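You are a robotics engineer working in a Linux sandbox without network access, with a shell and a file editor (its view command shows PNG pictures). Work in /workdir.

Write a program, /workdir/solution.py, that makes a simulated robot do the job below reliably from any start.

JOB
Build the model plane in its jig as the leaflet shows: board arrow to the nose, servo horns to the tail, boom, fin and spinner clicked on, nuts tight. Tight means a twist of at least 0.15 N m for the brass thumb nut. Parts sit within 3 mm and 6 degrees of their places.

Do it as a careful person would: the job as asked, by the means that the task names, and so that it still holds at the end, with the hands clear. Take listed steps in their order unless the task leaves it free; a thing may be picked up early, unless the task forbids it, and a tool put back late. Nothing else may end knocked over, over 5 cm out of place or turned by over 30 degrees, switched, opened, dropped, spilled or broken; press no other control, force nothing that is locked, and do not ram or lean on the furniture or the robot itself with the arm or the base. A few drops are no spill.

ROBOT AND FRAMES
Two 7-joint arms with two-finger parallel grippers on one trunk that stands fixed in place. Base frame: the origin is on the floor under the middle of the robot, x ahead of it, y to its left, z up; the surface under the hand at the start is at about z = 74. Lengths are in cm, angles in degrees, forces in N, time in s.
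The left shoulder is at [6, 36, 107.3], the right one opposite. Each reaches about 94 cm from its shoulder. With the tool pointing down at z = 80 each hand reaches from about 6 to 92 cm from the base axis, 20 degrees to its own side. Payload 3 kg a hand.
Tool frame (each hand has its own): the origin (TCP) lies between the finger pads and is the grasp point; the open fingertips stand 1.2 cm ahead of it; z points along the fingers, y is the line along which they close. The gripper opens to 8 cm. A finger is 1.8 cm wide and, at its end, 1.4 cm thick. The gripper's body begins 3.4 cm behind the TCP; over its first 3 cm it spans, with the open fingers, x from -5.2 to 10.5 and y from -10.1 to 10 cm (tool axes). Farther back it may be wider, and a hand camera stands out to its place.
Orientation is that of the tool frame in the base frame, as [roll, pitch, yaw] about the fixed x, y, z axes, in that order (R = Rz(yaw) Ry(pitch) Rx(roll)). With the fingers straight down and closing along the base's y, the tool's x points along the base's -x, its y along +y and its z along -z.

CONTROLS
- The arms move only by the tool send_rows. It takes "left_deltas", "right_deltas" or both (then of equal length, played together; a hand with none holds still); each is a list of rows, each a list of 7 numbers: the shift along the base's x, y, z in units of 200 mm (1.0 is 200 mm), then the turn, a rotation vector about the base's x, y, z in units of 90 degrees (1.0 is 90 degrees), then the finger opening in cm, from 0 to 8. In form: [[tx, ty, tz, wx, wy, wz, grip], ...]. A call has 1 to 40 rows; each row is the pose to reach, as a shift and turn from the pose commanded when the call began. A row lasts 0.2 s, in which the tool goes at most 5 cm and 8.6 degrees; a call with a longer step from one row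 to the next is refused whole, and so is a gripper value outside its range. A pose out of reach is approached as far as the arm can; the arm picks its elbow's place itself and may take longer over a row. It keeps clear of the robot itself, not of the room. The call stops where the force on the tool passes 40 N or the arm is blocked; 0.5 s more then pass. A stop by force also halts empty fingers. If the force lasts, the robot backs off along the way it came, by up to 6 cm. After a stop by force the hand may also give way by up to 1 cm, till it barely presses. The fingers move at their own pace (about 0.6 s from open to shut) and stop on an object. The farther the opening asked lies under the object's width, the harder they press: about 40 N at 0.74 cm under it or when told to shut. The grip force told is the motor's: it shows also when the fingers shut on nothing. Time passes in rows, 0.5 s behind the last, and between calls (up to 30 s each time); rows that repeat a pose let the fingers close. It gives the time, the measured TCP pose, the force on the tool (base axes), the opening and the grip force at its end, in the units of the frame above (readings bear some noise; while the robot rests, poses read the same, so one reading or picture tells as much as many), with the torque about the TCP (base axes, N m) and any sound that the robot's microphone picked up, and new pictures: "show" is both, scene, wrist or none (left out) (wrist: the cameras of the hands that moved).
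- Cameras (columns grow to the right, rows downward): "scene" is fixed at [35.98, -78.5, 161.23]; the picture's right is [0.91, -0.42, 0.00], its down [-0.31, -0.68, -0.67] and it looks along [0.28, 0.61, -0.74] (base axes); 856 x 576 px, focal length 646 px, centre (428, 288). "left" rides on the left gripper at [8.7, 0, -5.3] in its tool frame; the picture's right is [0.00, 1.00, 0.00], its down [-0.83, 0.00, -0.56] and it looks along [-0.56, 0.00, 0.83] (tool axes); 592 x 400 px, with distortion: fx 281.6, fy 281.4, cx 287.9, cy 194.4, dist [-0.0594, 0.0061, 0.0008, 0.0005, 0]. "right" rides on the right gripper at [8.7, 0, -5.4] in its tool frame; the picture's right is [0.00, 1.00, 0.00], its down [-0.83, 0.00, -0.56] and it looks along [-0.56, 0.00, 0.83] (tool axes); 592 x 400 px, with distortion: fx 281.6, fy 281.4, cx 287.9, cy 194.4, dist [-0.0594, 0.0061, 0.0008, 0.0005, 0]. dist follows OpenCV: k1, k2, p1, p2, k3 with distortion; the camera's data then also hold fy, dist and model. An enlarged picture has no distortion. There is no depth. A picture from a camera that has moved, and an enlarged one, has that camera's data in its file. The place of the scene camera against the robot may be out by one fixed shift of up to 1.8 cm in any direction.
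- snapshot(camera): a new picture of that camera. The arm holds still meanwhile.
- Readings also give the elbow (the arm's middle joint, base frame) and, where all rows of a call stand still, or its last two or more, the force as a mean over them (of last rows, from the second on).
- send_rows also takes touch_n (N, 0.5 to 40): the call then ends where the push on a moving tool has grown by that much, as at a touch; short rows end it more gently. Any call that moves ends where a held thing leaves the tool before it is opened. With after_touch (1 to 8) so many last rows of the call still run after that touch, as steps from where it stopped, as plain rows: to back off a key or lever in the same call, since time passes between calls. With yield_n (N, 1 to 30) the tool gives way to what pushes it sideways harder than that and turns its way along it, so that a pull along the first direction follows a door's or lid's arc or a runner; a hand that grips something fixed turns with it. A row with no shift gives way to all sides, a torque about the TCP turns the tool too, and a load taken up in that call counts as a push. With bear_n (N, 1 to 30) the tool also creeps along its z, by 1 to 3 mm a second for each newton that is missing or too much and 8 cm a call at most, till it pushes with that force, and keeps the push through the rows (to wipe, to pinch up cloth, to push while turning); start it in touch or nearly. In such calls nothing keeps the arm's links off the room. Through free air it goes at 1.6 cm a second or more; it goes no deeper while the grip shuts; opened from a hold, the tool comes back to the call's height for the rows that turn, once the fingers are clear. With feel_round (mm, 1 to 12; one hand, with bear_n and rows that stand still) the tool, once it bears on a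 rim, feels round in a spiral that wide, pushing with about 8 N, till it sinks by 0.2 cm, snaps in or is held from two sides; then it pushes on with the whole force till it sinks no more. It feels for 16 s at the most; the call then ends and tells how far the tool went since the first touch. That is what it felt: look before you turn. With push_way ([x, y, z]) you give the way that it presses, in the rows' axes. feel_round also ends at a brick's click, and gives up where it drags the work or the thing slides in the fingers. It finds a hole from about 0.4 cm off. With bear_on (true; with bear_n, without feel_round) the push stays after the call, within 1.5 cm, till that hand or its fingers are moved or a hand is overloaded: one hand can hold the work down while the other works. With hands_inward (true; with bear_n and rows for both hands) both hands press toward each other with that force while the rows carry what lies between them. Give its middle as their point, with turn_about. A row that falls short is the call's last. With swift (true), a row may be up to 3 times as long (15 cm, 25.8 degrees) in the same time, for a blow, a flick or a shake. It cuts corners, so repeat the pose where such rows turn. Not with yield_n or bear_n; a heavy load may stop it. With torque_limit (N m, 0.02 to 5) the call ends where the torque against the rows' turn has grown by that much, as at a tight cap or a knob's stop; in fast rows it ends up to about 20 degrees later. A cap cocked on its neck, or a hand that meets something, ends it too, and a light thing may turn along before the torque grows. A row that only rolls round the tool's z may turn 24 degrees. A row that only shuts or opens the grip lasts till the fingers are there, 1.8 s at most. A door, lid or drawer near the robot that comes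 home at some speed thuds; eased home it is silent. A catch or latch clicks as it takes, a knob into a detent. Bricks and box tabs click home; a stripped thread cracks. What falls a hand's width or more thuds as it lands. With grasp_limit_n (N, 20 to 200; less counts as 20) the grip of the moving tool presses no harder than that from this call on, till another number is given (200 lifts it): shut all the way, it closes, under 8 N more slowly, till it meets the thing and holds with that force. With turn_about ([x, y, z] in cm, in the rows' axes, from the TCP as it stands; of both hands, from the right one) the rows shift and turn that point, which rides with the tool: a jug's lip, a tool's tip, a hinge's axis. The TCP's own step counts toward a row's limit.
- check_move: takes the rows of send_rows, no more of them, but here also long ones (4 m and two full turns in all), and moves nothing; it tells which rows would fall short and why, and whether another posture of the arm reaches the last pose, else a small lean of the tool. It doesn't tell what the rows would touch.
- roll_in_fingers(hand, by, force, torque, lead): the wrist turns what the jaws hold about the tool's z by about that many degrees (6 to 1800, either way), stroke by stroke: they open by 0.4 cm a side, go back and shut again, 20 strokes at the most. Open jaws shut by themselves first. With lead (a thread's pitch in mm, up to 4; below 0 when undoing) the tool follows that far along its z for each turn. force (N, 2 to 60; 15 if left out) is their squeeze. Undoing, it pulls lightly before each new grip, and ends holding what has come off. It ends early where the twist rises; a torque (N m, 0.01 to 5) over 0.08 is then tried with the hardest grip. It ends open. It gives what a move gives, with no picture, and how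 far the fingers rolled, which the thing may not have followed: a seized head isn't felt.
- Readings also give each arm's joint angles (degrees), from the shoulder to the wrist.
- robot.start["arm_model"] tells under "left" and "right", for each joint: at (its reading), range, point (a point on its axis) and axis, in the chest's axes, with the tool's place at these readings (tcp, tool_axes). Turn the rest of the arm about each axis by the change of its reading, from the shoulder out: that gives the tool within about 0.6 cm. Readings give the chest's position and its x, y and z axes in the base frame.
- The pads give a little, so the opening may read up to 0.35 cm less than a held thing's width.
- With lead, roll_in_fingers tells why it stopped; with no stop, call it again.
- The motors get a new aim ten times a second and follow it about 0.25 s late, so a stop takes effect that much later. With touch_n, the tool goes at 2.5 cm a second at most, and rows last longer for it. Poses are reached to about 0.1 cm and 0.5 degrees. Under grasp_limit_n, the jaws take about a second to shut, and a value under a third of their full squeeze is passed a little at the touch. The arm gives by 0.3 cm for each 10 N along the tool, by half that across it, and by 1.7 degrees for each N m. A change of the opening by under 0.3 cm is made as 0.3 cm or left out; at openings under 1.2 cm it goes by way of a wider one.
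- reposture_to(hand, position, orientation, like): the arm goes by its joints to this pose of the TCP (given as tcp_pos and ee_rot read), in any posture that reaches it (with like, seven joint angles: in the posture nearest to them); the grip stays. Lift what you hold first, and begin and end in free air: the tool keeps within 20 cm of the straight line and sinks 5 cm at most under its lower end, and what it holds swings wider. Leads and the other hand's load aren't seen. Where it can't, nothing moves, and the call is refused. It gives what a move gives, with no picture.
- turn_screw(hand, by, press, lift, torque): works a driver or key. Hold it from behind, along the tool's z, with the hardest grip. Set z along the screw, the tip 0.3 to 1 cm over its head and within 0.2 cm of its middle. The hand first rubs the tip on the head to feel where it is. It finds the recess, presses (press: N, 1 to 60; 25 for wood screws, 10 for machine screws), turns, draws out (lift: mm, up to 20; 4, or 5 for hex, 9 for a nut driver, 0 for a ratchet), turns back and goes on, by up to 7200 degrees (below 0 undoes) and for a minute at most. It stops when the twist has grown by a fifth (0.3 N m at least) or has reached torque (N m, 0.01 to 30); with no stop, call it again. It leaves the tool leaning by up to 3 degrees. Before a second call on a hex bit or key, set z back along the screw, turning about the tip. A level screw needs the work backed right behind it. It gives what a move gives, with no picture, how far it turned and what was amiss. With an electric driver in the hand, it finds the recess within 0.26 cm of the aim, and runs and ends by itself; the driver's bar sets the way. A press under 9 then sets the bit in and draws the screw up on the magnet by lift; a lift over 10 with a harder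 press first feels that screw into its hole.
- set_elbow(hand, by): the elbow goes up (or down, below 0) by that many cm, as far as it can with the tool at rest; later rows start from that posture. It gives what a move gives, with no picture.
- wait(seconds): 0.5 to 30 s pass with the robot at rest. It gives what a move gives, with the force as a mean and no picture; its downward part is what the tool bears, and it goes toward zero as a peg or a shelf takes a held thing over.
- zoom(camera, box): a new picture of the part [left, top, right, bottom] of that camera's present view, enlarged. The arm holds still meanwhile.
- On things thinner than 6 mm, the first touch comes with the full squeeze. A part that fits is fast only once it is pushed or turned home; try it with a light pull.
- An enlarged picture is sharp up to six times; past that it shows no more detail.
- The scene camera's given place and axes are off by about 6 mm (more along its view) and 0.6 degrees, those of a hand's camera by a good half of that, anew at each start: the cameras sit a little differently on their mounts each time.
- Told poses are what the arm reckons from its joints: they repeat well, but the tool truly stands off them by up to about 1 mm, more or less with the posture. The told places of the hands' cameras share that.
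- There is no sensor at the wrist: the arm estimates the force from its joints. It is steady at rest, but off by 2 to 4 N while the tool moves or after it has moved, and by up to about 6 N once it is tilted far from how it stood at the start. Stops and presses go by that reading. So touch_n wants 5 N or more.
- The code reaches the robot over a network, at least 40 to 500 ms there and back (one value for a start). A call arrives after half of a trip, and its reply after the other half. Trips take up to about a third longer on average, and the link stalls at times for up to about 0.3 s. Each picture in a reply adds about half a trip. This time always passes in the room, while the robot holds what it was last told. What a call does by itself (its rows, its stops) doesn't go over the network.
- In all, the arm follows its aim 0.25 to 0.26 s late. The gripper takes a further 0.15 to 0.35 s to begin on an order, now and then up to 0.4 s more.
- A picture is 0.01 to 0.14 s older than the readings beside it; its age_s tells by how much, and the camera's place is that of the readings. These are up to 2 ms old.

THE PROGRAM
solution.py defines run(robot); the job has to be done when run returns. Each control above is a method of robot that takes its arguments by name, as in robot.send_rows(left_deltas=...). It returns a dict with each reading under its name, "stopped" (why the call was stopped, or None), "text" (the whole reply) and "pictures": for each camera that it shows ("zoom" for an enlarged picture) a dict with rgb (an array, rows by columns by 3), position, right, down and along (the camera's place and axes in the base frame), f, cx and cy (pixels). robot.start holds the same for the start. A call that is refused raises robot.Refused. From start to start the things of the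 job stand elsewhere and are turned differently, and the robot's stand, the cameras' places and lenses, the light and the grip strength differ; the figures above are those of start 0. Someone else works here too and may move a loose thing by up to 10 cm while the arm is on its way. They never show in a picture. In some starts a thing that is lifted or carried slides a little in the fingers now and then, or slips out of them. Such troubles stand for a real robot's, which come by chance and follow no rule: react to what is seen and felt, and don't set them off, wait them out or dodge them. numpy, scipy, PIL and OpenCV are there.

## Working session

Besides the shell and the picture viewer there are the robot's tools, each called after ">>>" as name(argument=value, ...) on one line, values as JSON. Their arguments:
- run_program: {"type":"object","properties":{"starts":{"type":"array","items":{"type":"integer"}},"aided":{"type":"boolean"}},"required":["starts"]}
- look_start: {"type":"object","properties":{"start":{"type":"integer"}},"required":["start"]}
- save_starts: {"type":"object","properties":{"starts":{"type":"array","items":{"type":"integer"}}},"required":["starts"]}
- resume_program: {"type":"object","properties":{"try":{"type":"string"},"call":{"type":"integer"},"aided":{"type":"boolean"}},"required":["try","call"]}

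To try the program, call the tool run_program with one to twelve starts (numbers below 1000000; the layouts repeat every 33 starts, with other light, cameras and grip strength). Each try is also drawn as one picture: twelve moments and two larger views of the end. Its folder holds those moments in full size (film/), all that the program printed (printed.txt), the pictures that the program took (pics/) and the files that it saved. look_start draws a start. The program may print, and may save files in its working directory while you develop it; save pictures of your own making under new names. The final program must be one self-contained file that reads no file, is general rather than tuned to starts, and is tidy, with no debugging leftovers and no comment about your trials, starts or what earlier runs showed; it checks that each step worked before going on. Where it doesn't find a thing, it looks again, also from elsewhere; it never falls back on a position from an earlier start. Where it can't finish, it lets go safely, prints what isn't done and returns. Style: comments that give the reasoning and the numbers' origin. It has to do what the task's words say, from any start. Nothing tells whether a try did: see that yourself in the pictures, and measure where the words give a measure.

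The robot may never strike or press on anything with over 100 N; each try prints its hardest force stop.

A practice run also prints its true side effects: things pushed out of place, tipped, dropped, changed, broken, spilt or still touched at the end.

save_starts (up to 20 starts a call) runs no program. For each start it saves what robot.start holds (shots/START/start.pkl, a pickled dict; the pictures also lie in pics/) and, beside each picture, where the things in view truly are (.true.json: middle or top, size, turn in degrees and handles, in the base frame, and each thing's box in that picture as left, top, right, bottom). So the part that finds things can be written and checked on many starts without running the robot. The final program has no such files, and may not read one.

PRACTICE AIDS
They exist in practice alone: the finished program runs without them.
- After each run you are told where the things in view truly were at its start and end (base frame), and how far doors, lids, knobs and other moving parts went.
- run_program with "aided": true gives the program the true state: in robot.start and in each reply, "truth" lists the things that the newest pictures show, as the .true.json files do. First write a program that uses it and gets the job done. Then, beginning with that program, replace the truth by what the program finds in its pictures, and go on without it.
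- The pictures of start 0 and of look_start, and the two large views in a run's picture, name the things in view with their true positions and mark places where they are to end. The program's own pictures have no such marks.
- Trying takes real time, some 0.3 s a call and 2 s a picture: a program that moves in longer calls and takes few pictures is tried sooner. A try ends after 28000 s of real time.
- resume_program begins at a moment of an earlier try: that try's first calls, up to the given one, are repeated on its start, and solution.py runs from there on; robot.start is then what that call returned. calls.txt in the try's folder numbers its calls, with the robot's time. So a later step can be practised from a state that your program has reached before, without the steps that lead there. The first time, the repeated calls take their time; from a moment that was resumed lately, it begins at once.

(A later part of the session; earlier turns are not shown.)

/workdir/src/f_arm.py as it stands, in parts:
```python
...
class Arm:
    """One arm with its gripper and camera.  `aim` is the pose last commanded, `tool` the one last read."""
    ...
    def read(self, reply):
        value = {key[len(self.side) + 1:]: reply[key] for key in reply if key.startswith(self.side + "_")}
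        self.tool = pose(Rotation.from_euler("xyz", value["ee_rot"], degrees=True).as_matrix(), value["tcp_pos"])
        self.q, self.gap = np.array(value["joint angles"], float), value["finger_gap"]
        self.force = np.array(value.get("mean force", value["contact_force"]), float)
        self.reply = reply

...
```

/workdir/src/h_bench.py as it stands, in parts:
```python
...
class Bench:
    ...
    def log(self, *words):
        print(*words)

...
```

>>> run_program(starts=[75,76,110,78,79,80,81,82,83,84,85,86])

```text
start 75: the program ran to its end; ended at 1433 s after 707 calls; force stops 0; side effects: none; picture: runs/035_start75/film.png
truly, at the start (base frame, cm): yellow battery middle [63.0, 29.5, 75.1], turned 153.0 degrees; purple receiver middle [78.9, 29.7, 74.9], turned -35.0 degrees; tail servo middle [59.2, 40.3, 75.8], turned -163.0 degrees; tail servo middle [82.2, 3.7, 75.8], turned -173.0 degrees; blue spacer middle [55.0, -0.9, 74.6], turned 81.0 degrees; blue spacer middle [68.3, 24.4, 74.6], turned 58.0 degrees; blue spacer middle [52.2, 17.9, 74.6], turned -42.0 degrees; blue spacer middle [86.5, -5.2, 74.6], turned -120.0 degrees; controller board middle [66.6, -40.8, 74.5], turned 84.0 degrees; cardboard tailplane middle [35.7, 17.4, 74.6], turned -70.0 degrees; green-tipped wing middle [56.1, -26.0, 75.5], turned 98.0 degrees; red-tipped wing middle [78.2, -25.0, 75.5], turned 145.0 degrees; wing bridge middle [74.8, 16.2, 74.4], turned 4.0 degrees; red motor middle [55.9, -14.6, 76.7], turned -77.0 degrees; small propeller middle [71.9, 41.8, 74.5], turned 35.0 degrees; tail boom middle [91.5, 28.1, 75.0], turned -97.0 degrees
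truly, at the end (base frame, cm): yellow battery middle [67.0, -17.7, 82.0], turned 90.0 degrees; purple receiver middle [67.0, 2.0, 81.8], turned -90.0 degrees; tail servo middle [68.7, -2.4, 82.7], turned -90.0 degrees; tail servo middle [65.3, -2.4, 82.7], turned -90.0 degrees; controller board middle [67.0, -8.5, 82.7], turned -91.0 degrees; cardboard tailplane middle [67.2, 20.4, 83.4], turned -91.0 degrees; green-tipped wing middle [55.2, -9.5, 82.9], turned -90.0 degrees; red-tipped wing middle [78.8, -9.6, 82.9], turned -90.0 degrees; wing bridge middle [67.0, -12.4, 84.8], turned -90.0 degrees; red motor middle [67.1, -24.3, 82.8], turned 180.0 degrees; small propeller middle [67.1, -25.4, 82.7], turned -176.0 degrees; tail boom middle [67.1, 13.6, 83.3], turned -91.0 degrees; cardboard fin middle [67.2, 20.7, 88.0], turned -90.0 degrees; brass thumb nut middle [72.5, -12.5, 85.8], turned -49.0 degrees; brass thumb nut middle [61.5, -12.5, 85.8], turned -97.0 degrees; white spinner middle [67.0, -27.4, 82.8], turned -2.0 degrees
spacer: it isn't where it was
REFUSED reposture_to it found no way there; nothing moved
fin: it isn't where it was
The plane is built.
706 calls, sim 1433 s, real 1785 s

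start 76: the program ran to its end; ended at 1440 s after 722 calls; force stops 0; side effects: none; picture: runs/035_start76/film.png
truly, at the start (base frame, cm): yellow battery middle [53.4, 15.1, 75.1], turned 100.0 degrees; purple receiver middle [65.7, 48.4, 74.9], turned -114.0 degrees; tail servo middle [59.7, 41.9, 75.8], turned 88.0 degrees; tail servo middle [66.9, 22.2, 75.8], turned 139.0 degrees; blue spacer middle [55.6, 9.5, 74.6], turned -102.0 degrees; blue spacer middle [39.9, 4.8, 74.6], turned -90.0 degrees; blue spacer middle [56.9, 35.2, 74.6], turned 141.0 degrees; blue spacer middle [56.6, -16.3, 74.6], turned 47.0 degrees; controller board middle [61.3, -23.3, 74.5], turned -173.0 degrees; cardboard tailplane middle [74.0, 58.7, 74.6], turned -115.0 degrees; green-tipped wing middle [33.7, -6.5, 75.5], turned -152.0 degrees; red-tipped wing middle [75.7, -26.5, 75.5], turned -142.0 degrees; wing bridge middle [73.2, 19.7, 74.4], turned -170.0 degrees; red motor middle [51.3, -14.4, 76.7], turned -30.0 degrees; small propeller middle [79.0, 40.1, 74.5], turned 24.0 degrees; tail boom middle [39.9, 27.8, 75.0], turned 101.0 degrees
truly, at the end (base frame, cm): yellow battery middle [62.0, -7.7, 82.0], turned 90.0 degrees; purple receiver middle [62.1, 11.9, 81.8], turned 90.0 degrees; tail servo middle [63.7, 7.6, 82.7], turned -90.0 degrees; tail servo middle [60.3, 7.6, 82.7], turned -90.0 degrees; blue spacer middle [63.8, -0.3, 81.5], turned -42.0 degrees; controller board middle [62.0, 1.5, 82.7], turned -90.0 degrees; cardboard tailplane middle [62.1, 30.4, 83.4], turned -90.0 degrees; green-tipped wing middle [50.2, 0.5, 82.9], turned -90.0 degrees; red-tipped wing middle [73.8, 0.4, 82.9], turned -90.0 degrees; wing bridge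 middle [62.0, -2.5, 84.8], turned 90.0 degrees; red motor middle [62.1, -14.2, 82.8], turned 180.0 degrees; small propeller middle [62.1, -15.4, 82.7], turned -177.0 degrees; tail boom middle [62.0, 23.6, 83.3], turned -90.0 degrees; cardboard fin middle [62.0, 30.7, 88.0], turned -90.0 degrees; brass thumb nut middle [67.5, -2.5, 85.8], turned 41.0 degrees; brass thumb nut middle [56.5, -2.5, 85.8], turned -6.0 degrees
servo: it doesn't show in the fingers as it should
battery: stopped in row 7 (right hand): the held thing left the tool; the commanded pose is now the measured one
battery: it isn't where it was
fin: it isn't where it was
REFUSED reposture_to it found no way there; nothing moved
The plane is built.
721 calls, sim 1440 s, real 1858 s

start 110: the program ran to its end; ended at 1187 s after 604 calls; force stops 0; side effects: none; picture: runs/035_start110/film.png
truly, at the start (base frame, cm): yellow battery middle [63.7, 32.2, 75.1], turned 72.0 degrees; purple receiver middle [53.1, 4.6, 74.9], turned 4.0 degrees; tail servo middle [46.9, 6.1, 75.8], turned 115.0 degrees; tail servo middle [43.9, 25.4, 75.8], turned -178.0 degrees; blue spacer middle [46.6, 13.7, 74.6], turned 103.0 degrees; blue spacer middle [80.8, 5.0, 74.6], turned 156.0 degrees; blue spacer middle [77.2, -0.1, 74.6], turned 4.0 degrees; blue spacer middle [45.5, -27.0, 74.6], turned -64.0 degrees; controller board middle [75.6, -18.2, 74.5], turned 45.0 degrees; cardboard tailplane middle [49.8, 46.8, 74.6], turned 111.0 degrees; green-tipped wing middle [45.6, -41.5, 75.5], turned -69.0 degrees; red-tipped wing middle [77.1, -36.9, 75.5], turned -16.0 degrees; wing bridge middle [91.0, 25.2, 74.4], turned 0.0 degrees; red motor middle [40.7, -2.7, 76.7], turned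 160.0 degrees; small propeller middle [79.9, 18.2, 74.5], turned 98.0 degrees; tail boom middle [69.6, 18.7, 75.9], turned -87.0 degrees
truly, at the end (base frame, cm): yellow battery middle [62.0, -17.7, 82.0], turned 90.0 degrees; purple receiver middle [62.0, 2.0, 81.8], turned -90.0 degrees; tail servo middle [63.7, -2.4, 82.7], turned -90.0 degrees; tail servo middle [60.3, -2.4, 82.7], turned -90.0 degrees; controller board middle [61.9, -8.4, 82.7], turned -90.0 degrees; green-tipped wing middle [50.1, -9.5, 82.9], turned -90.0 degrees; red-tipped wing middle [73.8, -9.4, 82.9], turned -89.0 degrees; wing bridge middle [62.0, -12.5, 84.8], turned -90.0 degrees; red motor middle [62.0, -24.2, 82.8], turned 180.0 degrees; small propeller middle [62.0, -25.4, 82.7], turned -164.0 degrees; tail boom middle [62.0, 13.6, 83.3], turned -90.0 degrees; brass thumb nut middle [67.5, -12.5, 85.8], turned -5.0 degrees; brass thumb nut middle [56.5, -12.5, 85.8], turned -42.0 degrees; white spinner middle [62.0, -27.4, 82.8], turned -178.0 degrees
REFUSED reposture_to it found no way there; nothing moved
The plane is built.
603 calls, sim 1187 s, real 1552 s

start 78: the program ran to its end; ended at 1533 s after 695 calls; force stops 0; side effects: none; picture: runs/035_start78/film.png
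truly, at the start (base frame, cm): yellow battery middle [91.5, 29.6, 75.1], turned -59.0 degrees; purple receiver middle [77.6, 19.5, 74.9], turned 157.0 degrees; tail servo middle [54.2, 18.8, 75.8], turned 7.0 degrees; tail servo middle [77.3, 48.1, 75.8], turned -11.0 degrees; blue spacer middle [38.7, 42.6, 74.6], turned 3.0 degrees; blue spacer middle [52.1, 22.9, 74.6], turned -170.0 degrees; blue spacer middle [48.8, 20.2, 74.6], turned -11.0 degrees; blue spacer middle [54.3, 29.3, 74.6], turned -136.0 degrees; controller board middle [76.0, -14.6, 74.5], turned 9.0 degrees; cardboard tailplane middle [57.1, 52.2, 74.6], turned -174.0 degrees; green-tipped wing middle [42.0, -12.9, 75.5], turned -79.0 degrees; red-tipped wing middle [56.3, -29.0, 75.5], turned 118.0 degrees; wing bridge middle [81.2, 34.9, 74.4], turned -26.0 degrees; red motor middle [38.0, -0.7, 76.7], turned 70.0 degrees; small propeller middle [80.3, 65.6, 74.5], turned 83.0 degrees; tail boom middle [69.0, 23.2, 75.0], turned -101.0 degrees
truly, at the end (base frame, cm): yellow battery middle [62.1, 2.4, 82.0], turned -90.0 degrees; purple receiver middle [62.0, 22.0, 81.8], turned -90.0 degrees; tail servo middle [60.3, 17.6, 82.7], turned -90.0 degrees; tail servo middle [63.7, 17.7, 82.7], turned -90.0 degrees; blue spacer middle [63.9, 9.8, 81.5], turned -147.0 degrees; blue spacer middle [60.3, 9.7, 81.5], turned -173.0 degrees; controller board middle [62.0, 11.6, 82.7], turned -90.0 degrees; cardboard tailplane middle [61.9, 40.4, 83.4], turned -90.0 degrees; green-tipped wing middle [50.2, 10.5, 82.9], turned -91.0 degrees; red-tipped wing middle [73.8, 10.5, 82.9], turned -90.0 degrees; wing bridge middle [62.1, 7.5, 84.8], turned 90.0 degrees; red motor middle [62.0, -4.2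, 82.8], turned 180.0 degrees; small propeller middle [62.0, -5.4, 82.7], turned 0.0 degrees; tail boom middle [62.0, 33.6, 83.3], turned -90.0 degrees; cardboard fin middle [61.9, 40.7, 88.0], turned -88.0 degrees; brass thumb nut middle [56.5, 7.5, 85.8], turned -154.0 degrees
spacer: it isn't where it was
REFUSED reposture_to it found no way there; nothing moved
spinner: stopped in row 7 (right hand): the held thing left the tool; the commanded pose is now the measured one
The plane is built.
694 calls, sim 1533 s, real 1879 s

start 79: the program ran to its end; ended at 1581 s after 728 calls; force stops 0; side effects: none; picture: runs/035_start79/film.png
truly, at the start (base frame, cm): yellow battery middle [70.7, 56.7, 75.1], turned -163.0 degrees; purple receiver middle [74.8, 49.5, 74.9], turned -58.0 degrees; tail servo middle [50.2, 20.4, 75.8], turned 0.0 degrees; tail servo middle [76.0, 21.0, 75.8], turned -25.0 degrees; blue spacer middle [56.9, 22.9, 74.6], turned -165.0 degrees; blue spacer middle [56.6, 12.6, 74.6], turned -13.0 degrees; blue spacer middle [60.3, -6.8, 74.6], turned -62.0 degrees; blue spacer middle [59.8, 18.0, 74.6], turned 170.0 degrees; controller board middle [65.0, -43.0, 74.5], turned -117.0 degrees; cardboard tailplane middle [71.7, 39.4, 74.6], turned 86.0 degrees; green-tipped wing middle [54.4, -21.8, 75.5], turned -99.0 degrees; red-tipped wing middle [43.1, -0.4, 75.5], turned 24.0 degrees; wing bridge middle [82.4, 26.6, 74.4], turned 100.0 degrees; red motor middle [77.5, 5.8, 76.7], turned -81.0 degrees; small propeller middle [91.3, 42.0, 74.5], turned 121.0 degrees; tail boom middle [82.2, -5.9, 75.0], turned 47.0 degrees
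truly, at the end (base frame, cm): yellow battery middle [67.1, -7.6, 82.0], turned -90.0 degrees; purple receiver middle [67.1, 12.0, 81.8], turned -90.0 degrees; tail servo middle [68.8, 7.6, 82.7], turned -90.0 degrees; tail servo middle [65.4, 7.6, 82.7], turned -90.0 degrees; blue spacer middle [68.9, -0.3, 81.5], turned -84.0 degrees; controller board middle [67.1, 1.6, 82.7], turned -90.0 degrees; green-tipped wing middle [55.3, 0.5, 82.9], turned -90.0 degrees; red-tipped wing middle [78.8, 0.5, 82.9], turned -90.0 degrees; wing bridge middle [67.0, -2.4, 84.8], turned 90.0 degrees; red motor middle [67.1, -14.2, 82.8], turned -180.0 degrees; small propeller middle [67.1, -15.4, 82.7], turned 17.0 degrees; tail boom middle [67.0, 23.6, 83.3], turned -90.0 degrees; brass thumb nut middle [72.5, -2.5, 85.8], turned 67.0 degrees; brass thumb nut middle [61.5, -2.5, 85.8], turned 158.0 degrees; white spinner middle [67.1, -17.4, 82.8], turned -178.0 degrees
boom: it has moved a little
fin: it isn't where it was
thumb nut: stopped (left hand): the held thing left the tool; the commanded pose is now the measured one
The plane is built.
728 calls, sim 1581 s, real 1898 s

start 80: the program ran to its end; ended at 1486 s after 730 calls; force stops 0; side effects: none; picture: runs/035_start80/film.png
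truly, at the start (base frame, cm): yellow battery middle [30.7, 20.8, 75.1], turned -92.0 degrees; purple receiver middle [48.2, 21.9, 74.9], turned -58.0 degrees; tail servo middle [58.7, 44.2, 75.8], turned -160.0 degrees; tail servo middle [56.4, 26.9, 75.8], turned 36.0 degrees; blue spacer middle [73.0, 46.9, 74.6], turned -82.0 degrees; blue spacer middle [38.1, 18.0, 74.6], turned -8.0 degrees; blue spacer middle [44.6, 46.8, 74.6], turned -166.0 degrees; blue spacer middle [50.7, 27.6, 74.6], turned 170.0 degrees; controller board middle [58.4, -46.0, 74.5], turned 98.0 degrees; cardboard tailplane middle [57.1, 37.2, 74.6], turned 96.0 degrees; green-tipped wing middle [33.9, -1.1, 75.5], turned -145.0 degrees; red-tipped wing middle [63.8, -27.2, 75.5], turned -59.0 degrees; wing bridge middle [79.8, 23.1, 74.4], turned -142.0 degrees; red motor middle [82.1, -2.0, 76.7], turned -133.0 degrees; small propeller middle [87.2, 39.0, 74.5], turned 105.0 degrees; tail boom middle [70.4, 14.1, 75.0], turned 96.0 degrees
truly, at the end (base frame, cm): yellow battery middle [62.1, -7.7, 82.0], turned 90.0 degrees; purple receiver middle [62.0, 11.9, 81.8], turned -90.0 degrees; tail servo middle [63.8, 7.6, 82.7], turned -90.0 degrees; tail servo middle [60.4, 7.6, 82.7], turned -90.0 degrees; blue spacer middle [60.2, -0.3, 81.5], turned 37.0 degrees; blue spacer middle [63.8, -0.3, 81.5], turned -34.0 degrees; controller board middle [62.0, 1.6, 82.7], turned -90.0 degrees; cardboard tailplane middle [62.1, 30.4, 83.4], turned -90.0 degrees; green-tipped wing middle [50.2, 0.5, 82.9], turned -91.0 degrees; red-tipped wing middle [73.9, 0.4, 82.9], turned -90.0 degrees; wing bridge middle [62.0, -2.5, 84.8], turned -90.0 degrees; red motor middle [62.1, -14.2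, 82.8], turned 0.0 degrees; small propeller middle [62.1, -15.4, 82.7], turned 179.0 degrees; tail boom middle [62.0, 23.6, 83.3], turned -90.0 degrees; brass thumb nut middle [56.5, -2.5, 85.8], turned -115.0 degrees; brass thumb nut middle [67.5, -2.5, 85.8], turned 167.0 degrees
propeller: it isn't where it was
propeller: it isn't where it was
REFUSED reposture_to it found no way there; nothing moved
The plane is built.
729 calls, sim 1486 s, real 1871 s

start 81: the program ran to its end; ended at 1307 s after 679 calls; force stops 0; side effects: none; picture: runs/035_start81/film.png
truly, at the start (base frame, cm): yellow battery middle [69.4, 32.1, 75.1], turned 25.0 degrees; purple receiver middle [40.9, 29.2, 74.9], turned 97.0 degrees; tail servo middle [61.8, 21.6, 75.8], turned -110.0 degrees; tail servo middle [85.3, 31.0, 75.8], turned 15.0 degrees; blue spacer middle [46.5, 2.8, 74.6], turned 13.0 degrees; blue spacer middle [81.4, -8.3, 74.6], turned 170.0 degrees; blue spacer middle [56.6, 6.5, 74.6], turned 33.0 degrees; blue spacer middle [52.9, 13.8, 74.6], turned 25.0 degrees; controller board middle [78.7, -25.3, 74.5], turned -27.0 degrees; cardboard tailplane middle [46.7, 20.8, 74.6], turned 101.0 degrees; green-tipped wing middle [52.3, -38.1, 75.5], turned -92.0 degrees; red-tipped wing middle [73.8, -44.1, 75.5], turned -72.0 degrees; wing bridge middle [79.9, 5.6, 74.4], turned -5.0 degrees; red motor middle [50.5, -56.4, 76.7], turned 35.0 degrees; small propeller middle [92.1, 19.5, 74.5], turned -39.0 degrees; tail boom middle [70.6, 2.2, 75.0], turned -95.0 degrees
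truly, at the end (base frame, cm): yellow battery middle [62.0, -22.7, 82.0], turned 90.0 degrees; purple receiver middle [62.0, -3.1, 81.8], turned -90.0 degrees; tail servo middle [63.6, -7.4, 82.7], turned -90.0 degrees; tail servo middle [60.3, -7.4, 82.7], turned -89.0 degrees; controller board middle [62.0, -13.5, 82.7], turned -90.0 degrees; cardboard tailplane middle [62.0, 15.3, 83.4], turned -90.0 degrees; green-tipped wing middle [50.1, -14.5, 82.9], turned -90.0 degrees; red-tipped wing middle [73.7, -14.5, 82.9], turned -90.0 degrees; wing bridge middle [62.0, -17.4, 84.8], turned -90.0 degrees; red motor middle [62.0, -29.2, 82.8], turned -180.0 degrees; small propeller middle [62.0, -30.4, 82.7], turned -150.0 degrees; tail boom middle [62.0, 8.6, 83.3], turned -90.0 degrees; cardboard fin middle [61.9, 15.7, 88.0], turned -91.0 degrees; brass thumb nut middle [67.5, -17.5, 85.8], turned 97.0 degrees; brass thumb nut middle [56.5, -17.5, 85.8], turned 70.0 degrees; white spinner middle [62.0, -32.4, 82.8], turned -3.0 degrees
REFUSED reposture_to it found no way there; nothing moved
fin: it isn't where it was
propeller: it isn't where it was
The plane is built.
678 calls, sim 1308 s, real 1689 s

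start 82: the program ran to its end; ended at 1091 s after 654 calls; force stops 1, the hardest at 40 N; side effects: none; picture: runs/035_start82/film.png
truly, at the start (base frame, cm): yellow battery middle [60.1, 35.7, 75.1], turned -88.0 degrees; purple receiver middle [77.6, 51.1, 74.9], turned -53.0 degrees; tail servo middle [51.9, 33.0, 75.8], turned -136.0 degrees; tail servo middle [78.8, 27.3, 75.8], turned -171.0 degrees; blue spacer middle [44.0, 18.7, 74.6], turned -12.0 degrees; blue spacer middle [68.8, 40.4, 74.6], turned 130.0 degrees; blue spacer middle [47.6, -15.0, 74.6], turned 118.0 degrees; blue spacer middle [62.3, 42.0, 74.6], turned -46.0 degrees; controller board middle [71.6, -33.1, 74.5], turned 22.0 degrees; cardboard tailplane middle [37.1, 42.3, 74.6], turned 26.0 degrees; green-tipped wing middle [46.8, -43.3, 75.5], turned -23.0 degrees; red-tipped wing middle [73.0, -19.7, 75.5], turned -44.0 degrees; wing bridge middle [75.7, 6.9, 74.4], turned -93.0 degrees; red motor middle [57.5, -26.7, 76.7], turned -89.0 degrees; small propeller middle [73.9, 39.4, 74.5], turned -104.0 degrees; tail boom middle [70.0, 20.6, 75.9], turned -88.0 degrees
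truly, at the end (base frame, cm): yellow battery middle [62.0, -12.7, 82.0], turned -90.0 degrees; purple receiver middle [62.0, 6.9, 81.8], turned 90.0 degrees; tail servo middle [63.7, 2.6, 82.7], turned -90.0 degrees; tail servo middle [60.3, 2.6, 82.7], turned -90.0 degrees; blue spacer middle [63.8, -5.3, 81.5], turned 70.0 degrees; blue spacer middle [60.2, -5.3, 81.5], turned 111.0 degrees; blue spacer middle [60.2, -1.7, 81.5], turned -55.0 degrees; blue spacer middle [63.8, -1.7, 81.5], turned -50.0 degrees; controller board middle [62.0, -3.5, 82.7], turned -90.0 degrees; cardboard tailplane middle [61.9, 25.4, 83.4], turned -90.0 degrees; green-tipped wing middle [46.8, -43.3, 75.5], turned -23.0 degrees; red-tipped wing middle [73.0, -19.7, 75.5], turned -44.0 degrees; wing bridge middle [36.7, -21.3, 74.4], turned 41.0 degrees; red motor middle [48.1, -21.2, 76.7], turned -95.0 degrees; small propeller middle [73.9, 39.4, 74.5], turned -104.0 degrees; tail boom middle [61.9, 18.6, 83.3], turned -90.0 degrees
receiver: stopped in row 4 (left hand): the held thing left the tool; the commanded pose is now the measured one
spacer: stopped (right hand): the held thing left the tool; the commanded pose is now the measured one
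spacer: the hand touched something 3.0 cm early
spacer: the hand touched something 3.0 cm early
tailplane: stopped in row 4 (left hand): the held thing left the tool; the commanded pose is now the measured one
The job can't be finished: the tailplane wasn't found.
Not mounted: tailplane, fin, red-tipped wing, green-tipped wing, bridge, thumb nut, thumb nut, motor, propeller, spinner.
654 calls, sim 1091 s, real 1465 s

start 83: the program ran to its end; ended at 1491 s after 774 calls; force stops 0; side effects: none; picture: runs/035_start83/film.png
truly, at the start (base frame, cm): yellow battery middle [60.1, 51.6, 75.1], turned -114.0 degrees; purple receiver middle [58.6, 28.1, 74.9], turned -151.0 degrees; tail servo middle [81.0, 51.6, 75.8], turned -136.0 degrees; tail servo middle [85.6, 12.5, 75.8], turned -62.0 degrees; blue spacer middle [57.1, 21.9, 74.6], turned -25.0 degrees; blue spacer middle [45.6, 12.0, 74.6], turned 137.0 degrees; blue spacer middle [58.1, 4.9, 74.6], turned 42.0 degrees; blue spacer middle [61.1, 3.4, 74.6], turned 2.0 degrees; controller board middle [56.9, -49.1, 74.5], turned 158.0 degrees; cardboard tailplane middle [48.1, 24.4, 74.6], turned 22.0 degrees; green-tipped wing middle [56.1, -25.6, 75.5], turned -85.0 degrees; red-tipped wing middle [78.9, -29.9, 75.5], turned -52.0 degrees; wing bridge middle [81.6, -12.2, 74.4], turned 71.0 degrees; red motor middle [85.9, 5.6, 76.7], turned -34.0 degrees; small propeller middle [86.4, 36.9, 74.5], turned -162.0 degrees; tail boom middle [68.7, 36.3, 75.0], turned -82.0 degrees
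truly, at the end (base frame, cm): yellow battery middle [67.1, -12.6, 82.0], turned 90.0 degrees; purple receiver middle [67.1, 7.0, 81.8], turned 90.0 degrees; tail servo middle [68.8, 2.6, 82.7], turned -90.0 degrees; tail servo middle [65.3, 2.6, 82.7], turned -90.0 degrees; blue spacer middle [68.8, -5.3, 81.5], turned 71.0 degrees; blue spacer middle [65.2, -5.2, 81.5], turned -157.0 degrees; controller board middle [67.0, -3.4, 82.7], turned -90.0 degrees; cardboard tailplane middle [67.2, 25.4, 83.4], turned -90.0 degrees; green-tipped wing middle [55.2, -4.4, 82.9], turned -91.0 degrees; red-tipped wing middle [78.8, -4.5, 82.9], turned -90.0 degrees; wing bridge middle [67.0, -7.5, 84.8], turned -90.0 degrees; red motor middle [67.0, -19.2, 82.8], turned 180.0 degrees; small propeller middle [67.0, -20.4, 82.7], turned 18.0 degrees; tail boom middle [67.1, 18.6, 83.3], turned -90.0 degrees; cardboard fin middle [67.2, 25.7, 88.0], turned -90.0 degrees; brass thumb nut middle [72.5, -7.5, 85.8], turned -67.0 degrees
receiver: stopped (left hand): the held thing left the tool; the commanded pose is now the measured one
receiver: it has moved a little
spacer: stopped (left hand): the held thing left the tool; the commanded pose is now the measured one
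REFUSED reposture_to it found no way there; nothing moved
fin: it isn't where it was
REFUSED reposture_to it found no way there; nothing moved
The plane is built.
772 calls, sim 1491 s, real 1876 s

start 84: the program ran to its end; ended at 1494 s after 647 calls; force stops 0; side effects: none; picture: runs/035_start84/film.png
truly, at the start (base frame, cm): yellow battery middle [83.1, 44.8, 75.1], turned 179.0 degrees; purple receiver middle [72.9, -0.7, 74.9], turned -57.0 degrees; tail servo middle [32.9, 21.9, 75.8], turned 101.0 degrees; tail servo middle [73.6, 24.1, 75.8], turned -65.0 degrees; blue spacer middle [79.2, 22.7, 74.6], turned -160.0 degrees; blue spacer middle [54.4, 24.9, 74.6], turned 177.0 degrees; blue spacer middle [58.7, 40.2, 74.6], turned -115.0 degrees; blue spacer middle [83.2, -9.5, 74.6], turned 87.0 degrees; controller board middle [78.4, -49.2, 74.5], turned 62.0 degrees; cardboard tailplane middle [41.9, 14.3, 74.6], turned 13.0 degrees; green-tipped wing middle [43.0, -28.2, 75.5], turned -129.0 degrees; red-tipped wing middle [65.3, -30.9, 75.5], turned 98.0 degrees; wing bridge middle [76.4, 9.8, 74.4], turned -5.0 degrees; red motor middle [44.7, -15.6, 76.7], turned 104.0 degrees; small propeller middle [68.6, 35.6, 74.5], turned -89.0 degrees; tail boom middle [81.7, 10.3, 75.0], turned -90.0 degrees
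truly, at the end (base frame, cm): yellow battery middle [62.1, -17.6, 82.0], turned 90.0 degrees; purple receiver middle [62.0, 1.9, 81.8], turned -90.0 degrees; tail servo middle [63.8, -2.4, 82.7], turned -91.0 degrees; tail servo middle [60.4, -2.4, 82.7], turned -90.0 degrees; blue spacer middle [60.2, -10.3, 81.5], turned 154.0 degrees; blue spacer middle [63.8, -6.7, 81.5], turned 79.0 degrees; blue spacer middle [60.2, -6.6, 81.5], turned -143.0 degrees; controller board middle [62.1, -8.5, 82.7], turned -90.0 degrees; cardboard tailplane middle [62.1, 20.3, 83.4], turned -90.0 degrees; green-tipped wing middle [50.2, -9.5, 82.9], turned -90.0 degrees; red-tipped wing middle [73.8, -9.6, 82.9], turned -90.0 degrees; wing bridge middle [62.1, -12.5, 84.8], turned 90.0 degrees; red motor middle [62.1, -24.3, 82.8], turned 0.0 degrees; small propeller middle [62.1, -25.4, 82.7], turned -14.0 degrees; tail boom middle [62.0, 13.6, 83.3], turned -90.0 degrees; cardboard fin middle [62.0, 20.7, 88.0], turned -90.0 degrees
spacer: it isn't where it was
propeller: stopped (left hand): the held thing left the tool; the commanded pose is now the measured one
The plane is built.
647 calls, sim 1494 s, real 1784 s

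start 85: the program ran to its end; ended at 2610 s after 1427 calls; force stops 0; side effects: none; picture: runs/035_start85/film.png
truly, at the start (base frame, cm): yellow battery middle [48.7, 11.2, 75.1], turned 168.0 degrees; purple receiver middle [81.0, 13.7, 74.9], turned 180.0 degrees; tail servo middle [30.9, -10.3, 75.8], turned 41.0 degrees; tail servo middle [69.1, 40.2, 75.8], turned -88.0 degrees; blue spacer middle [55.4, 15.4, 74.6], turned 101.0 degrees; blue spacer middle [79.1, -2.5, 74.6], turned 48.0 degrees; blue spacer middle [73.5, 11.4, 74.6], turned 42.0 degrees; blue spacer middle [63.1, 23.9, 74.6], turned -130.0 degrees; controller board middle [68.4, -56.9, 74.5], turned -80.0 degrees; cardboard tailplane middle [49.0, 22.0, 74.6], turned -78.0 degrees; green-tipped wing middle [46.1, -50.0, 75.5], turned 149.0 degrees; red-tipped wing middle [76.6, -29.8, 75.5], turned -91.0 degrees; wing bridge middle [76.2, -8.0, 74.4], turned 105.0 degrees; red motor middle [64.4, -40.2, 76.7], turned 88.0 degrees; small propeller middle [78.7, 27.4, 74.5], turned -119.0 degrees; tail boom middle [48.2, -6.0, 75.0], turned -170.0 degrees
truly, at the end (base frame, cm): yellow battery middle [62.1, -22.7, 82.0], turned -90.0 degrees; purple receiver middle [61.9, -3.1, 81.8], turned -90.0 degrees; tail servo middle [60.3, -7.5, 82.7], turned -90.0 degrees; tail servo middle [63.7, -7.4, 82.7], turned -90.0 degrees; blue spacer middle [63.8, -11.7, 81.5], turned 87.0 degrees; blue spacer middle [60.2, -11.7, 81.5], turned -47.0 degrees; blue spacer middle [63.8, -15.3, 81.5], turned -177.0 degrees; controller board middle [62.0, -13.5, 82.7], turned -90.0 degrees; cardboard tailplane middle [61.9, 15.3, 83.4], turned -90.0 degrees; green-tipped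 wing middle [50.2, -14.6, 82.9], turned -90.0 degrees; red-tipped wing middle [73.8, -14.5, 82.9], turned -89.0 degrees; wing bridge middle [62.1, -17.5, 84.8], turned -90.0 degrees; red motor middle [62.1, -29.3, 82.8], turned 90.0 degrees; small propeller middle [62.1, -30.7, 82.7], turned 177.0 degrees; tail boom middle [61.9, 8.6, 83.3], turned -90.0 degrees; cardboard fin middle [61.8, 15.7, 88.2], turned -90.0 degrees
fin: it isn't where it was
propeller: it isn't where it was
REFUSED reposture_to it found no way there; nothing moved
propeller: it isn't where it was
propeller: it isn't where it was
propeller: it isn't where it was
propeller: it isn't where it was
propeller: it isn't where it was
propeller: it isn't where it was
propeller: it isn't where it was
propeller: it isn't where it was
propeller: it isn't where it was
propeller: it isn't where it was
propeller: it isn't where it was
propeller: it isn't where it was
The job can't be finished: the propeller gave trouble time after time.
Not mounted: propeller, spinner.
1426 calls, sim 2610 s, real 2654 s

start 86: the program ran to its end; ended at 1658 s after 726 calls; force stops 0; side effects: none; picture: runs/035_start86/film.png
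truly, at the start (base frame, cm): yellow battery middle [79.2, 48.6, 75.1], turned 64.0 degrees; purple receiver middle [73.4, 16.7, 74.9], turned -84.0 degrees; tail servo middle [68.8, 48.6, 75.8], turned -59.0 degrees; tail servo middle [47.2, 50.2, 75.8], turned -128.0 degrees; blue spacer middle [45.1, -11.9, 74.6], turned 89.0 degrees; blue spacer middle [63.4, 47.0, 74.6], turned -17.0 degrees; blue spacer middle [75.4, 10.4, 74.6], turned -122.0 degrees; controller board middle [41.6, -31.1, 74.5], turned -110.0 degrees; cardboard tailplane middle [42.2, 10.7, 74.6], turned -137.0 degrees; green-tipped wing middle [61.4, -45.8, 75.5], turned -63.0 degrees; red-tipped wing middle [71.8, -28.6, 75.5], turned 66.0 degrees; wing bridge middle [68.8, 32.9, 74.4], turned 36.0 degrees; red motor middle [46.8, -20.7, 76.7], turned 81.0 degrees; small propeller middle [81.1, 33.6, 74.5], turned -116.0 degrees; tail boom middle [80.7, 3.3, 75.0], turned 91.0 degrees; cardboard fin middle [73.6, -16.8, 74.6], turned -106.0 degrees
truly, at the end (base frame, cm): yellow battery middle [62.0, -12.7, 82.0], turned 90.0 degrees; purple receiver middle [62.1, 6.9, 81.8], turned -90.0 degrees; tail servo middle [60.3, 2.6, 82.7], turned -90.0 degrees; tail servo middle [63.7, 2.6, 82.7], turned -90.0 degrees; blue spacer middle [60.3, -5.3, 81.5], turned -152.0 degrees; blue spacer middle [63.8, -5.3, 81.5], turned 90.0 degrees; controller board middle [62.0, -3.4, 82.7], turned -90.0 degrees; cardboard tailplane middle [62.0, 25.4, 83.4], turned -90.0 degrees; green-tipped wing middle [50.2, -4.5, 82.9], turned -90.0 degrees; red-tipped wing middle [73.8, -4.5, 82.9], turned -90.0 degrees; wing bridge middle [62.1, -7.4, 84.8], turned 90.0 degrees; red motor middle [62.1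, -19.2, 82.8], turned 90.0 degrees; small propeller middle [62.1, -20.4, 82.7], turned 3.0 degrees; tail boom middle [62.0, 18.6, 83.3], turned -90.0 degrees; cardboard fin middle [62.0, 25.7, 88.0], turned -89.0 degrees; brass thumb nut middle [67.5, -7.5, 85.8], turned 91.0 degrees
spinner: it isn't where it was
REFUSED reposture_to it found no way there; nothing moved
REFUSED reposture_to it found no way there; nothing moved
REFUSED reposture_to it found no way there; nothing moved
The plane is built.
723 calls, sim 1658 s, real 2012 s
```

```bash
cd /workdir
for r in 75 76 79 81 83; do grep -B3 -A4 "TROUBLE it isn't where" runs/035_start$r/log.txt | grep -A7 " fin [mdp]" | cut -c1-170 | head -8; echo; done; grep -A60 "fin mount" runs/035_start85/log.txt | cut -c1-190 | head -24
```

```text
443 fin mount l c3.0 w1.8+0.6/0.7 +20>+20 h[1.58 0.   1.78]
450   sight 0.20/482 [ 0.17  0.11 -0.01] [-0.03  0.11 -2.1 ]
450   TROUBLE it isn't where it was
456 fin                merit 0.10 0.66/0.59 0.64/0.59 [ 36.02 -11.17  74.13  -0.     0.03 -45.38]
456 fin                merit 0.04 0.52/0.31 [ 35.1  -12.3   75.09 -96.39   0.   -34.87]
456 fin mount l c3.0 w1.8+0.6/0.7 +20>+20 h[1.58 0.   1.78]
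461   sight 0.53/486 [-0.03  0.07 -0.08] [ 0.16 -0.12  0.22]

466 fin mount r c2.3 w1.8+1.2/0.7 -30>-30 h[1.88 0.   1.76]
473   sight 0.25/455 [-0.1  -0.03 -0.05] [-0.   -0.1  -2.74]
473   TROUBLE it isn't where it was
478 fin                merit 0.11 0.68/0.61 [ 58.67 -34.77  74.08  -0.     0.04 -90.66]
478 fin                merit 0.02 0.50/0.26 [ 57.4  -34.91  74.98 -96.4    0.02 -75.37]
478 fin mount r c2.3 w1.8+1.2/0.7 -30>-30 h[1.88 0.   1.76]
482   sight 0.75/455 [ 0.05  0.08 -0.06] [ 0.01 -0.05  0.16]

434 fin mount l c1.4 w1.8+1.2/0.7 +20>+20 h[1.57 0.   1.74]
440   sight 0.37/456 [ 0.12  0.21 -0.02] [0.01 0.24 1.77]
440   TROUBLE it isn't where it was
447 fin                merit 0.10 0.69/0.59 [ 33.9  -20.69  73.97  -0.03   0.01 -87.87]
447 fin mount l c2.2 w1.8+1.2/0.7 +10>+10 h[2.4  0.   1.52]
452   sight 0.67/423 [ 0.05  0.06 -0.02] [ 0.12 -0.18 -0.52]
456   sight 0.68/587 [-0.02 -0.03 -0.06] [ 0.12  0.17 -0.22]

362 fin mount l c1.3 w1.8+1.2/0.7 +20>+20 h[1.55 0.   1.69]
369   sight 0.36/461 [-0.08 -0.21  0.03] [ 0.03 -0.01  0.62]
369   TROUBLE it isn't where it was
374 fin                merit 0.11 0.71/0.49 [ 37.19   1.97  73.99   0.     0.03 -44.09]
374 fin mount l c1.3 w1.8+1.2/0.7 +20>+20 h[1.55 0.   1.69]
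378   sight 0.60/460 [ 0.01 -0.05 -0.1 ] [ 0.15 -0.07 -0.45]
382   sight 0.72/578 [-0.03 -0.   -0.05] [-0.07 -0.03  0.06]
--

478 fin mount r c2.4 w1.8+1.2/0.7 +40>+40 h[0.87 0.   1.73]
484   sight 0.22/561 [ 0.07 -0.   -0.01] [ 0.03  0.19 -6.9 ]
484   TROUBLE it isn't where it was
489 fin                merit 0.11 0.68/0.59 0.61/0.59 [ 61.26 -44.01  74.17   0.01   0.02 -90.92]
489 fin                merit 0.05 0.52/0.29 [ 59.83 -44.14  75.08 -96.4    0.   -81.19]
489 fin mount r c2.4 w1.8+1.2/0.7 +40>+40 h[0.87 0.   1.73]
493   sight 0.61/553 [ 0.14 -0.02 -0.06] [ 0.   -0.02  0.62]

355 fin mount l c1.5 w1.8+1.2/0.7 +20>+20 h[1.55 0.   1.69]
360   sight 0.29/465 [ 0.14  0.15 -0.  ] [-0.38  0.4   0.93]
360   TROUBLE it isn't where it was
365 fin                merit 0.11 0.72/0.47 0.62/0.47 [ 46.79   4.87  74.07   0.05   0.01 134.53]
365 fin mount l c1.5 w1.8+1.2/0.7 +20>+20 h[1.55 0.   1.69]
370   sight 0.56/466 [ 0.03  0.   -0.08] [-0.11 -0.17  0.95]
374   sight 0.68/568 [-0.04  0.01 -0.07] [-0.23  0.16  0.32]
375   shut gap 1.74 of 1.80 18.4
382   hold 0.81 0.70/429 [0.04 0.09 0.12] [ 0.12 -0.63 -0.18] [-0.04  0.12  0.16] [ 0.53  1.08 -0.75]
382   base 0.79/64 [ 0.01  0.14 -0.03] [-0.73 -0.64  0.37] [0.13 0.12 0.69]
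384   in left 1.21 of 1.20 [-1.6 -1.5  1.7] stopped in row 4 (left hand): the force on the tool changed  False
385   on left 0.04 [-0.27 -0.06 -0.14] [-1.4   0.03  7.79] True heard: snap / stopped in row 3 (left hand): it sank and bears again, or is held from two sides; the commanded pose is now the 
389   base 0.88/132 [-0.03 -0.11  0.01] [-0.57 -0.    0.19] [0.23 0.87 0.8 ]
389   seat 0.64/362 [0.02 0.04 0.07] [ 1.02 -0.38  0.25]
389 red-tipped wing mount r c0.5 w4.8+1.2/0.7 +0>-0 h[0.   0.34 2.25]
395   sight 0.69/731 [-0.12  0.02 -0.08] [-0.   -0.2   0.15]
399   sight 0.64/792 [-0.05 -0.01 -0.06] [-0.08 -0.18 -0.03]
400   shut gap 4.58 of 4.80 16.8
406   hold 0.62 0.61/702 [ 0.01 -0.11  0.05] [0.69 1.1  0.41] [-0.2  -0.08  0.18] [-0.14 -0.48  0.56]
406   base 0.76/326 [-0.09 -0.07  0.01] [ 0.02 -0.32  0.03] [0.15 0.17 0.15]
408   in left 0.89 of 4.84 [-0.1  2.  -1.7] stopped in row 25 (right hand): the force on the tool change False
409   on left 0.08 [ 0.01 -0.04 -0.08] [0.01 2.31 3.15] False 
413   base 0.83/471 [-0.01 -0.03  0.04] [ 0.06 -0.46  0.07] [0.13 0.04 0.12]
413   seat 0.70/712 [ 0.12 -0.21 -0.26] [ 0.72 -0.05  0.35]
```

```bash
cd /workdir; grep -A70 "propeller m" runs/035_start85/log.txt | grep -A45 -m1 "propeller mount" | cut -c1-190 | head -42
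```

```text
574 propeller mount r c2.4 w1.5+1.2/0.7 +40>-50 h[-0.22  0.    1.73]
579   sight 0.77/483 [-0.08  0.04 -0.01] [ 0.01 -0.02  0.06]
583   sight 0.60/529 [ 0.03 -0.   -0.04] [-0.01 -0.01  0.  ]
584   shut gap 1.40 of 1.50 29.3
592   hold 0.85 0.86/482 [-0.13 -0.05  0.13] [-0.36  0.63 -0.36] [-0.21 -0.05  0.17] [-0.35  1.47 -0.34]
592   base 0.75/85 [ 0.02 -0.18 -0.01] [-0.91  0.1   0.05] [0.04 0.79 0.11]
594   in left -0.04 of 2.13 [ 1.9  0.7 -1.1]  False
598   base 0.75/397 [0.05 0.04 0.01] [ 0.25 -0.13 -0.09] [0.02 0.41 0.03]
598   seat 0.79/479 [ 0.05 -0.    0.25] [ 0.12 -0.44 -1.44]
598 propeller mount r c1.4 w1.5+0.7/0.7 +30>+30 h[0.46 0.   1.61]
605   sight 0.41/197 [ 0.07 -0.04 -0.05] [-0.06 -0.07 -0.41]
605   TROUBLE it isn't where it was
643 propeller          merit 0.33 0.80/0.16 0.81/0.18 0.74/0.17 0.81/0.17 0.70/0.20 0.71/0.20 0.64/0.26 [65.15 -7.34 74.07 -0.    0.   94.01]
643 propeller          merit 0.17 0.77/0.23 0.77/0.21 [ 66.46 -19.49  74.07   0.    -0.    83.54]
643 propeller          merit 0.04 0.55/0.47 0.54/0.45 [19.89 -6.76 74.06 -0.03 -0.   96.49]
643 propeller mount r c2.4 w1.5+1.2/0.7 +40>-50 h[-0.22  0.    1.73]
648   sight 0.14/481 [-0.3   0.06 -0.02] [-0.   -0.   -0.83]
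648   TROUBLE it isn't where it was
685 propeller          merit 0.31 0.77/0.19 0.74/0.19 0.67/0.20 0.64/0.20 [65.19 -6.45 74.08 -0.   -0.   95.73]
685 propeller          merit 0.20 0.87/0.38 0.76/0.38 [ 18.95 -45.16  74.06   0.01   0.11  84.24]
685 propeller          merit 0.17 0.79/0.20 0.80/0.22 [ 65.4  -21.07  74.08   0.     0.   -94.78]
685 propeller          merit 0.02 0.50/0.46 [ 19.81 -11.27  74.05  -0.03   0.    97.13]
685 propeller mount r c2.4 w1.5+1.2/0.7 +40>-50 h[-0.22  0.    1.73]
690   sight 0.15/483 [-0.09 -0.18  0.  ] [-0.    0.   -4.17]
690   TROUBLE it isn't where it was
727 propeller          merit 0.31 0.82/0.18 0.78/0.18 0.72/0.24 0.68/0.29 [64.01 -6.69 74.08 -0.    0.   92.98]
727 propeller          merit 0.19 0.82/0.27 0.84/0.32 [ 68.02 -12.49  74.11  -0.    -0.   165.45]
727 propeller          merit 0.18 0.81/0.19 0.78/0.20 [ 66.09 -18.85  74.07   0.    -0.    78.08]
757 propeller          merit 0.04 0.62/0.20 0.52/0.20 [  69.19  -16.41   74.08    0.      0.   -151.81]
787 propeller          merit 0.16 0.77/0.23 0.67/0.24 [ 65.64 -19.52  74.    -0.     0.02 -90.2 ]
787 propeller          merit 0.16 0.58/0.43 0.57/0.42 [ 17.83  -5.7   73.7   -0.    -0.09 -99.59]
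787 propeller          merit 0.12 0.84/0.21 0.76/0.18 [ 67.91 -13.27  74.07   0.    -0.   -32.27]
787 propeller          merit 0.09 0.54/0.39 [ 17.84 -10.99  73.76   0.02  -0.15 -99.13]
787 propeller mount r c2.4 w1.5+1.2/0.7 +40>-50 h[0.22 0.   1.73]
792   sight 0.24/484 [ 0.1  -0.16  0.03] [ 0.02 -0.01  4.69]
792   TROUBLE it isn't where it was
829 propeller          merit 0.30 0.75/0.17 0.80/0.17 0.75/0.18 0.65/0.23 0.70/0.20 0.65/0.20 [ 65.14  -7.44  74.08  -0.     0.   -84.24]
829 propeller          merit 0.19 0.73/0.39 [19.71 11.69 73.99 -0.04 -0.02 97.32]
829 propeller          merit 0.19 0.78/0.22 0.82/0.22 [ 65.38 -20.57  74.08  -0.     0.   -94.98]
829 propeller          merit 0.11 0.68/0.16 [ 67.02 -10.78  74.12   0.    -0.01 134.9 ]
859 propeller          merit 0.04 0.61/0.20 0.51/0.20 [ 66.28 -18.52  74.08   0.     0.    38.18]
889 propeller          merit 0.18 0.78/0.24 0.68/0.20 [ 65.61 -19.18  73.87   0.    -0.05  91.08]
```

```bash
cd /workdir; ls runs/035_start85 | head -20; for r in runs/03[345]*; do grep -A16 " fin mount" $r/log.txt | grep -E "  (in|on|press|seat) " | head -5 | awk -v r=${r##*t} '{ if ($2=="in"||$2=="on") s=s" "$2" "$4; else if ($2=="press") s=s" p"$3" z"$6; else s=s" seat "$3" "$4" "$5" "$6" "$7; if ($0~/snap/) s=s"*"; if ($2=="seat") exit} END {print r, s}'; done
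```

```text
calls.txt
film
film.png
log.pkl
log.txt
pics
printed.txt
solution.py
state.pkl
states.pkl
33  in 0.02 seat 0.81/576 [-0.02 0.05 0.19] [-0.86
36  in 0.10 p14 z85.68]* seat 0.71/367 [0.13 0.05 0.15] [-0.09
71 
73  in 0.03 seat 0.79/590 [-0.02 0.03 0.2 ]
104 
66  in -0.03 seat 0.77/561 [-0.02 -0.02 0.12] [-0.11
67  in 0.02 seat 0.80/563 [-0. -0.06 0.14] [
68  in 0.00 seat 0.86/567 [ 0.02 -0.01 0.19]
70 
72  in 0.17 on 0.04* seat 0.80/378 [-0.15 -0.02 0.03] [
74  in 1.09 on -0.07* seat 0.65/491 [ 0.1 -0. 0.13]
110  in 0.02 seat 0.81/580 [-0.01 -0.01 0.17] [-0.44
75  in 0.09 p14 z85.85]* seat 0.78/366 [-0.04 -0.01 0.08] [0.01
76  in 0.21 on 0.08* seat 0.78/430 [-0.12 -0.02 -0.01] [
78  in -0.02 seat 0.84/609 [-0. -0.13 0.12] [
79  in 1.25 on 0.03* seat 0.67/536 [0.01 0.01 0.16] [
80  in 0.02 seat 0.85/550 [ 0.01 -0.04 0.17]
81  in 1.11 on -0.10* seat 0.61/386 [0.08 0.06 0.05] [
82 
83  in 0.30 on 0.17* seat 0.53/567 [ 0.12 -0.02 0.14]
84  in 0.02 seat 0.82/555 [-0.01 -0.03 0.17] [-0.45
85  in 1.21 on 0.04* seat 0.64/362 [0.02 0.04 0.07] [
86  in 0.01 seat 0.82/582 [-0.02 -0.01 0.18] [
```

```bash
cd /workdir; cat > dev/k11.py <<'E'
"scores of the finds in the logs, by kind"
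import glob,re,collections,numpy as np
D=collections.defaultdict(list)
for d in sorted(glob.glob('/workdir/runs/03[45]*')):
    L=open(d+'/log.txt').read().split('\n'); last={}
    for l in L:
        m=re.match(r'(\d+) (.*?) +merit (\S+) (.*?) \[(.*)\]',l)
        if m:
            f=[tuple(map(float,x.split('/'))) for x in m[4].split()]; me=float(m[3]); s,u=max(f,key=lambda x:x[1]+.6*x[0])
            if u>.4: D[m[2]].append((round(u+.6*s+.4*min(me,1),2),me,s,u,d[-3:].strip('t'),int(m[1]),*np.array(m[5].split()[:2],float).round().tolist()))
for k,v in D.items():
    print(k,len(v)); [print('    ',x) for x in sorted(v)[:3] if x[0]<1.05]
E
python dev/k11.py
```

```text
red-tipped wing 20
     (0.77, 0.06, 0.54, 0.42, '85', 30, 95.0, -26.0)
green-tipped wing 19
tailplane 20
     (0.7, -0.07, 0.48, 0.44, '79', 30, 68.0, -27.0)
fin 27
     (0.95, 0.11, 0.72, 0.47, '85', 365, 47.0, 5.0)
     (0.96, 0.11, 0.71, 0.49, '81', 374, 37.0, 2.0)
     (1.02, 0.1, 0.68, 0.57, '74', 523, 76.0, -23.0)
boom 26
     (1.03, 0.58, 0.65, 0.41, '81', 30, 71.0, -0.0)
bridge 24
battery 25
propeller 45
     (0.77, 0.02, 0.5, 0.46, '85', 685, 20.0, -11.0)
     (0.77, 0.03, 0.52, 0.45, '85', 1218, 20.0, -11.0)
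     (0.79, 0.04, 0.54, 0.45, '85', 973, 20.0, -12.0)
motor 25
board 21
receiver 22
     (0.89, 0.06, 0.71, 0.44, '83', 88, 65.0, 17.0)
thumb nut 43
spacer 93
servo 40
spinner 37
     (0.74, 0.01, 0.48, 0.45, '78', 30, 92.0, -19.0)
     (0.87, 0.04, 0.69, 0.44, '78', 30, 93.0, -19.0)
     (0.93, 0.07, 0.73, 0.46, '78', 654, 85.0, -19.0)
```

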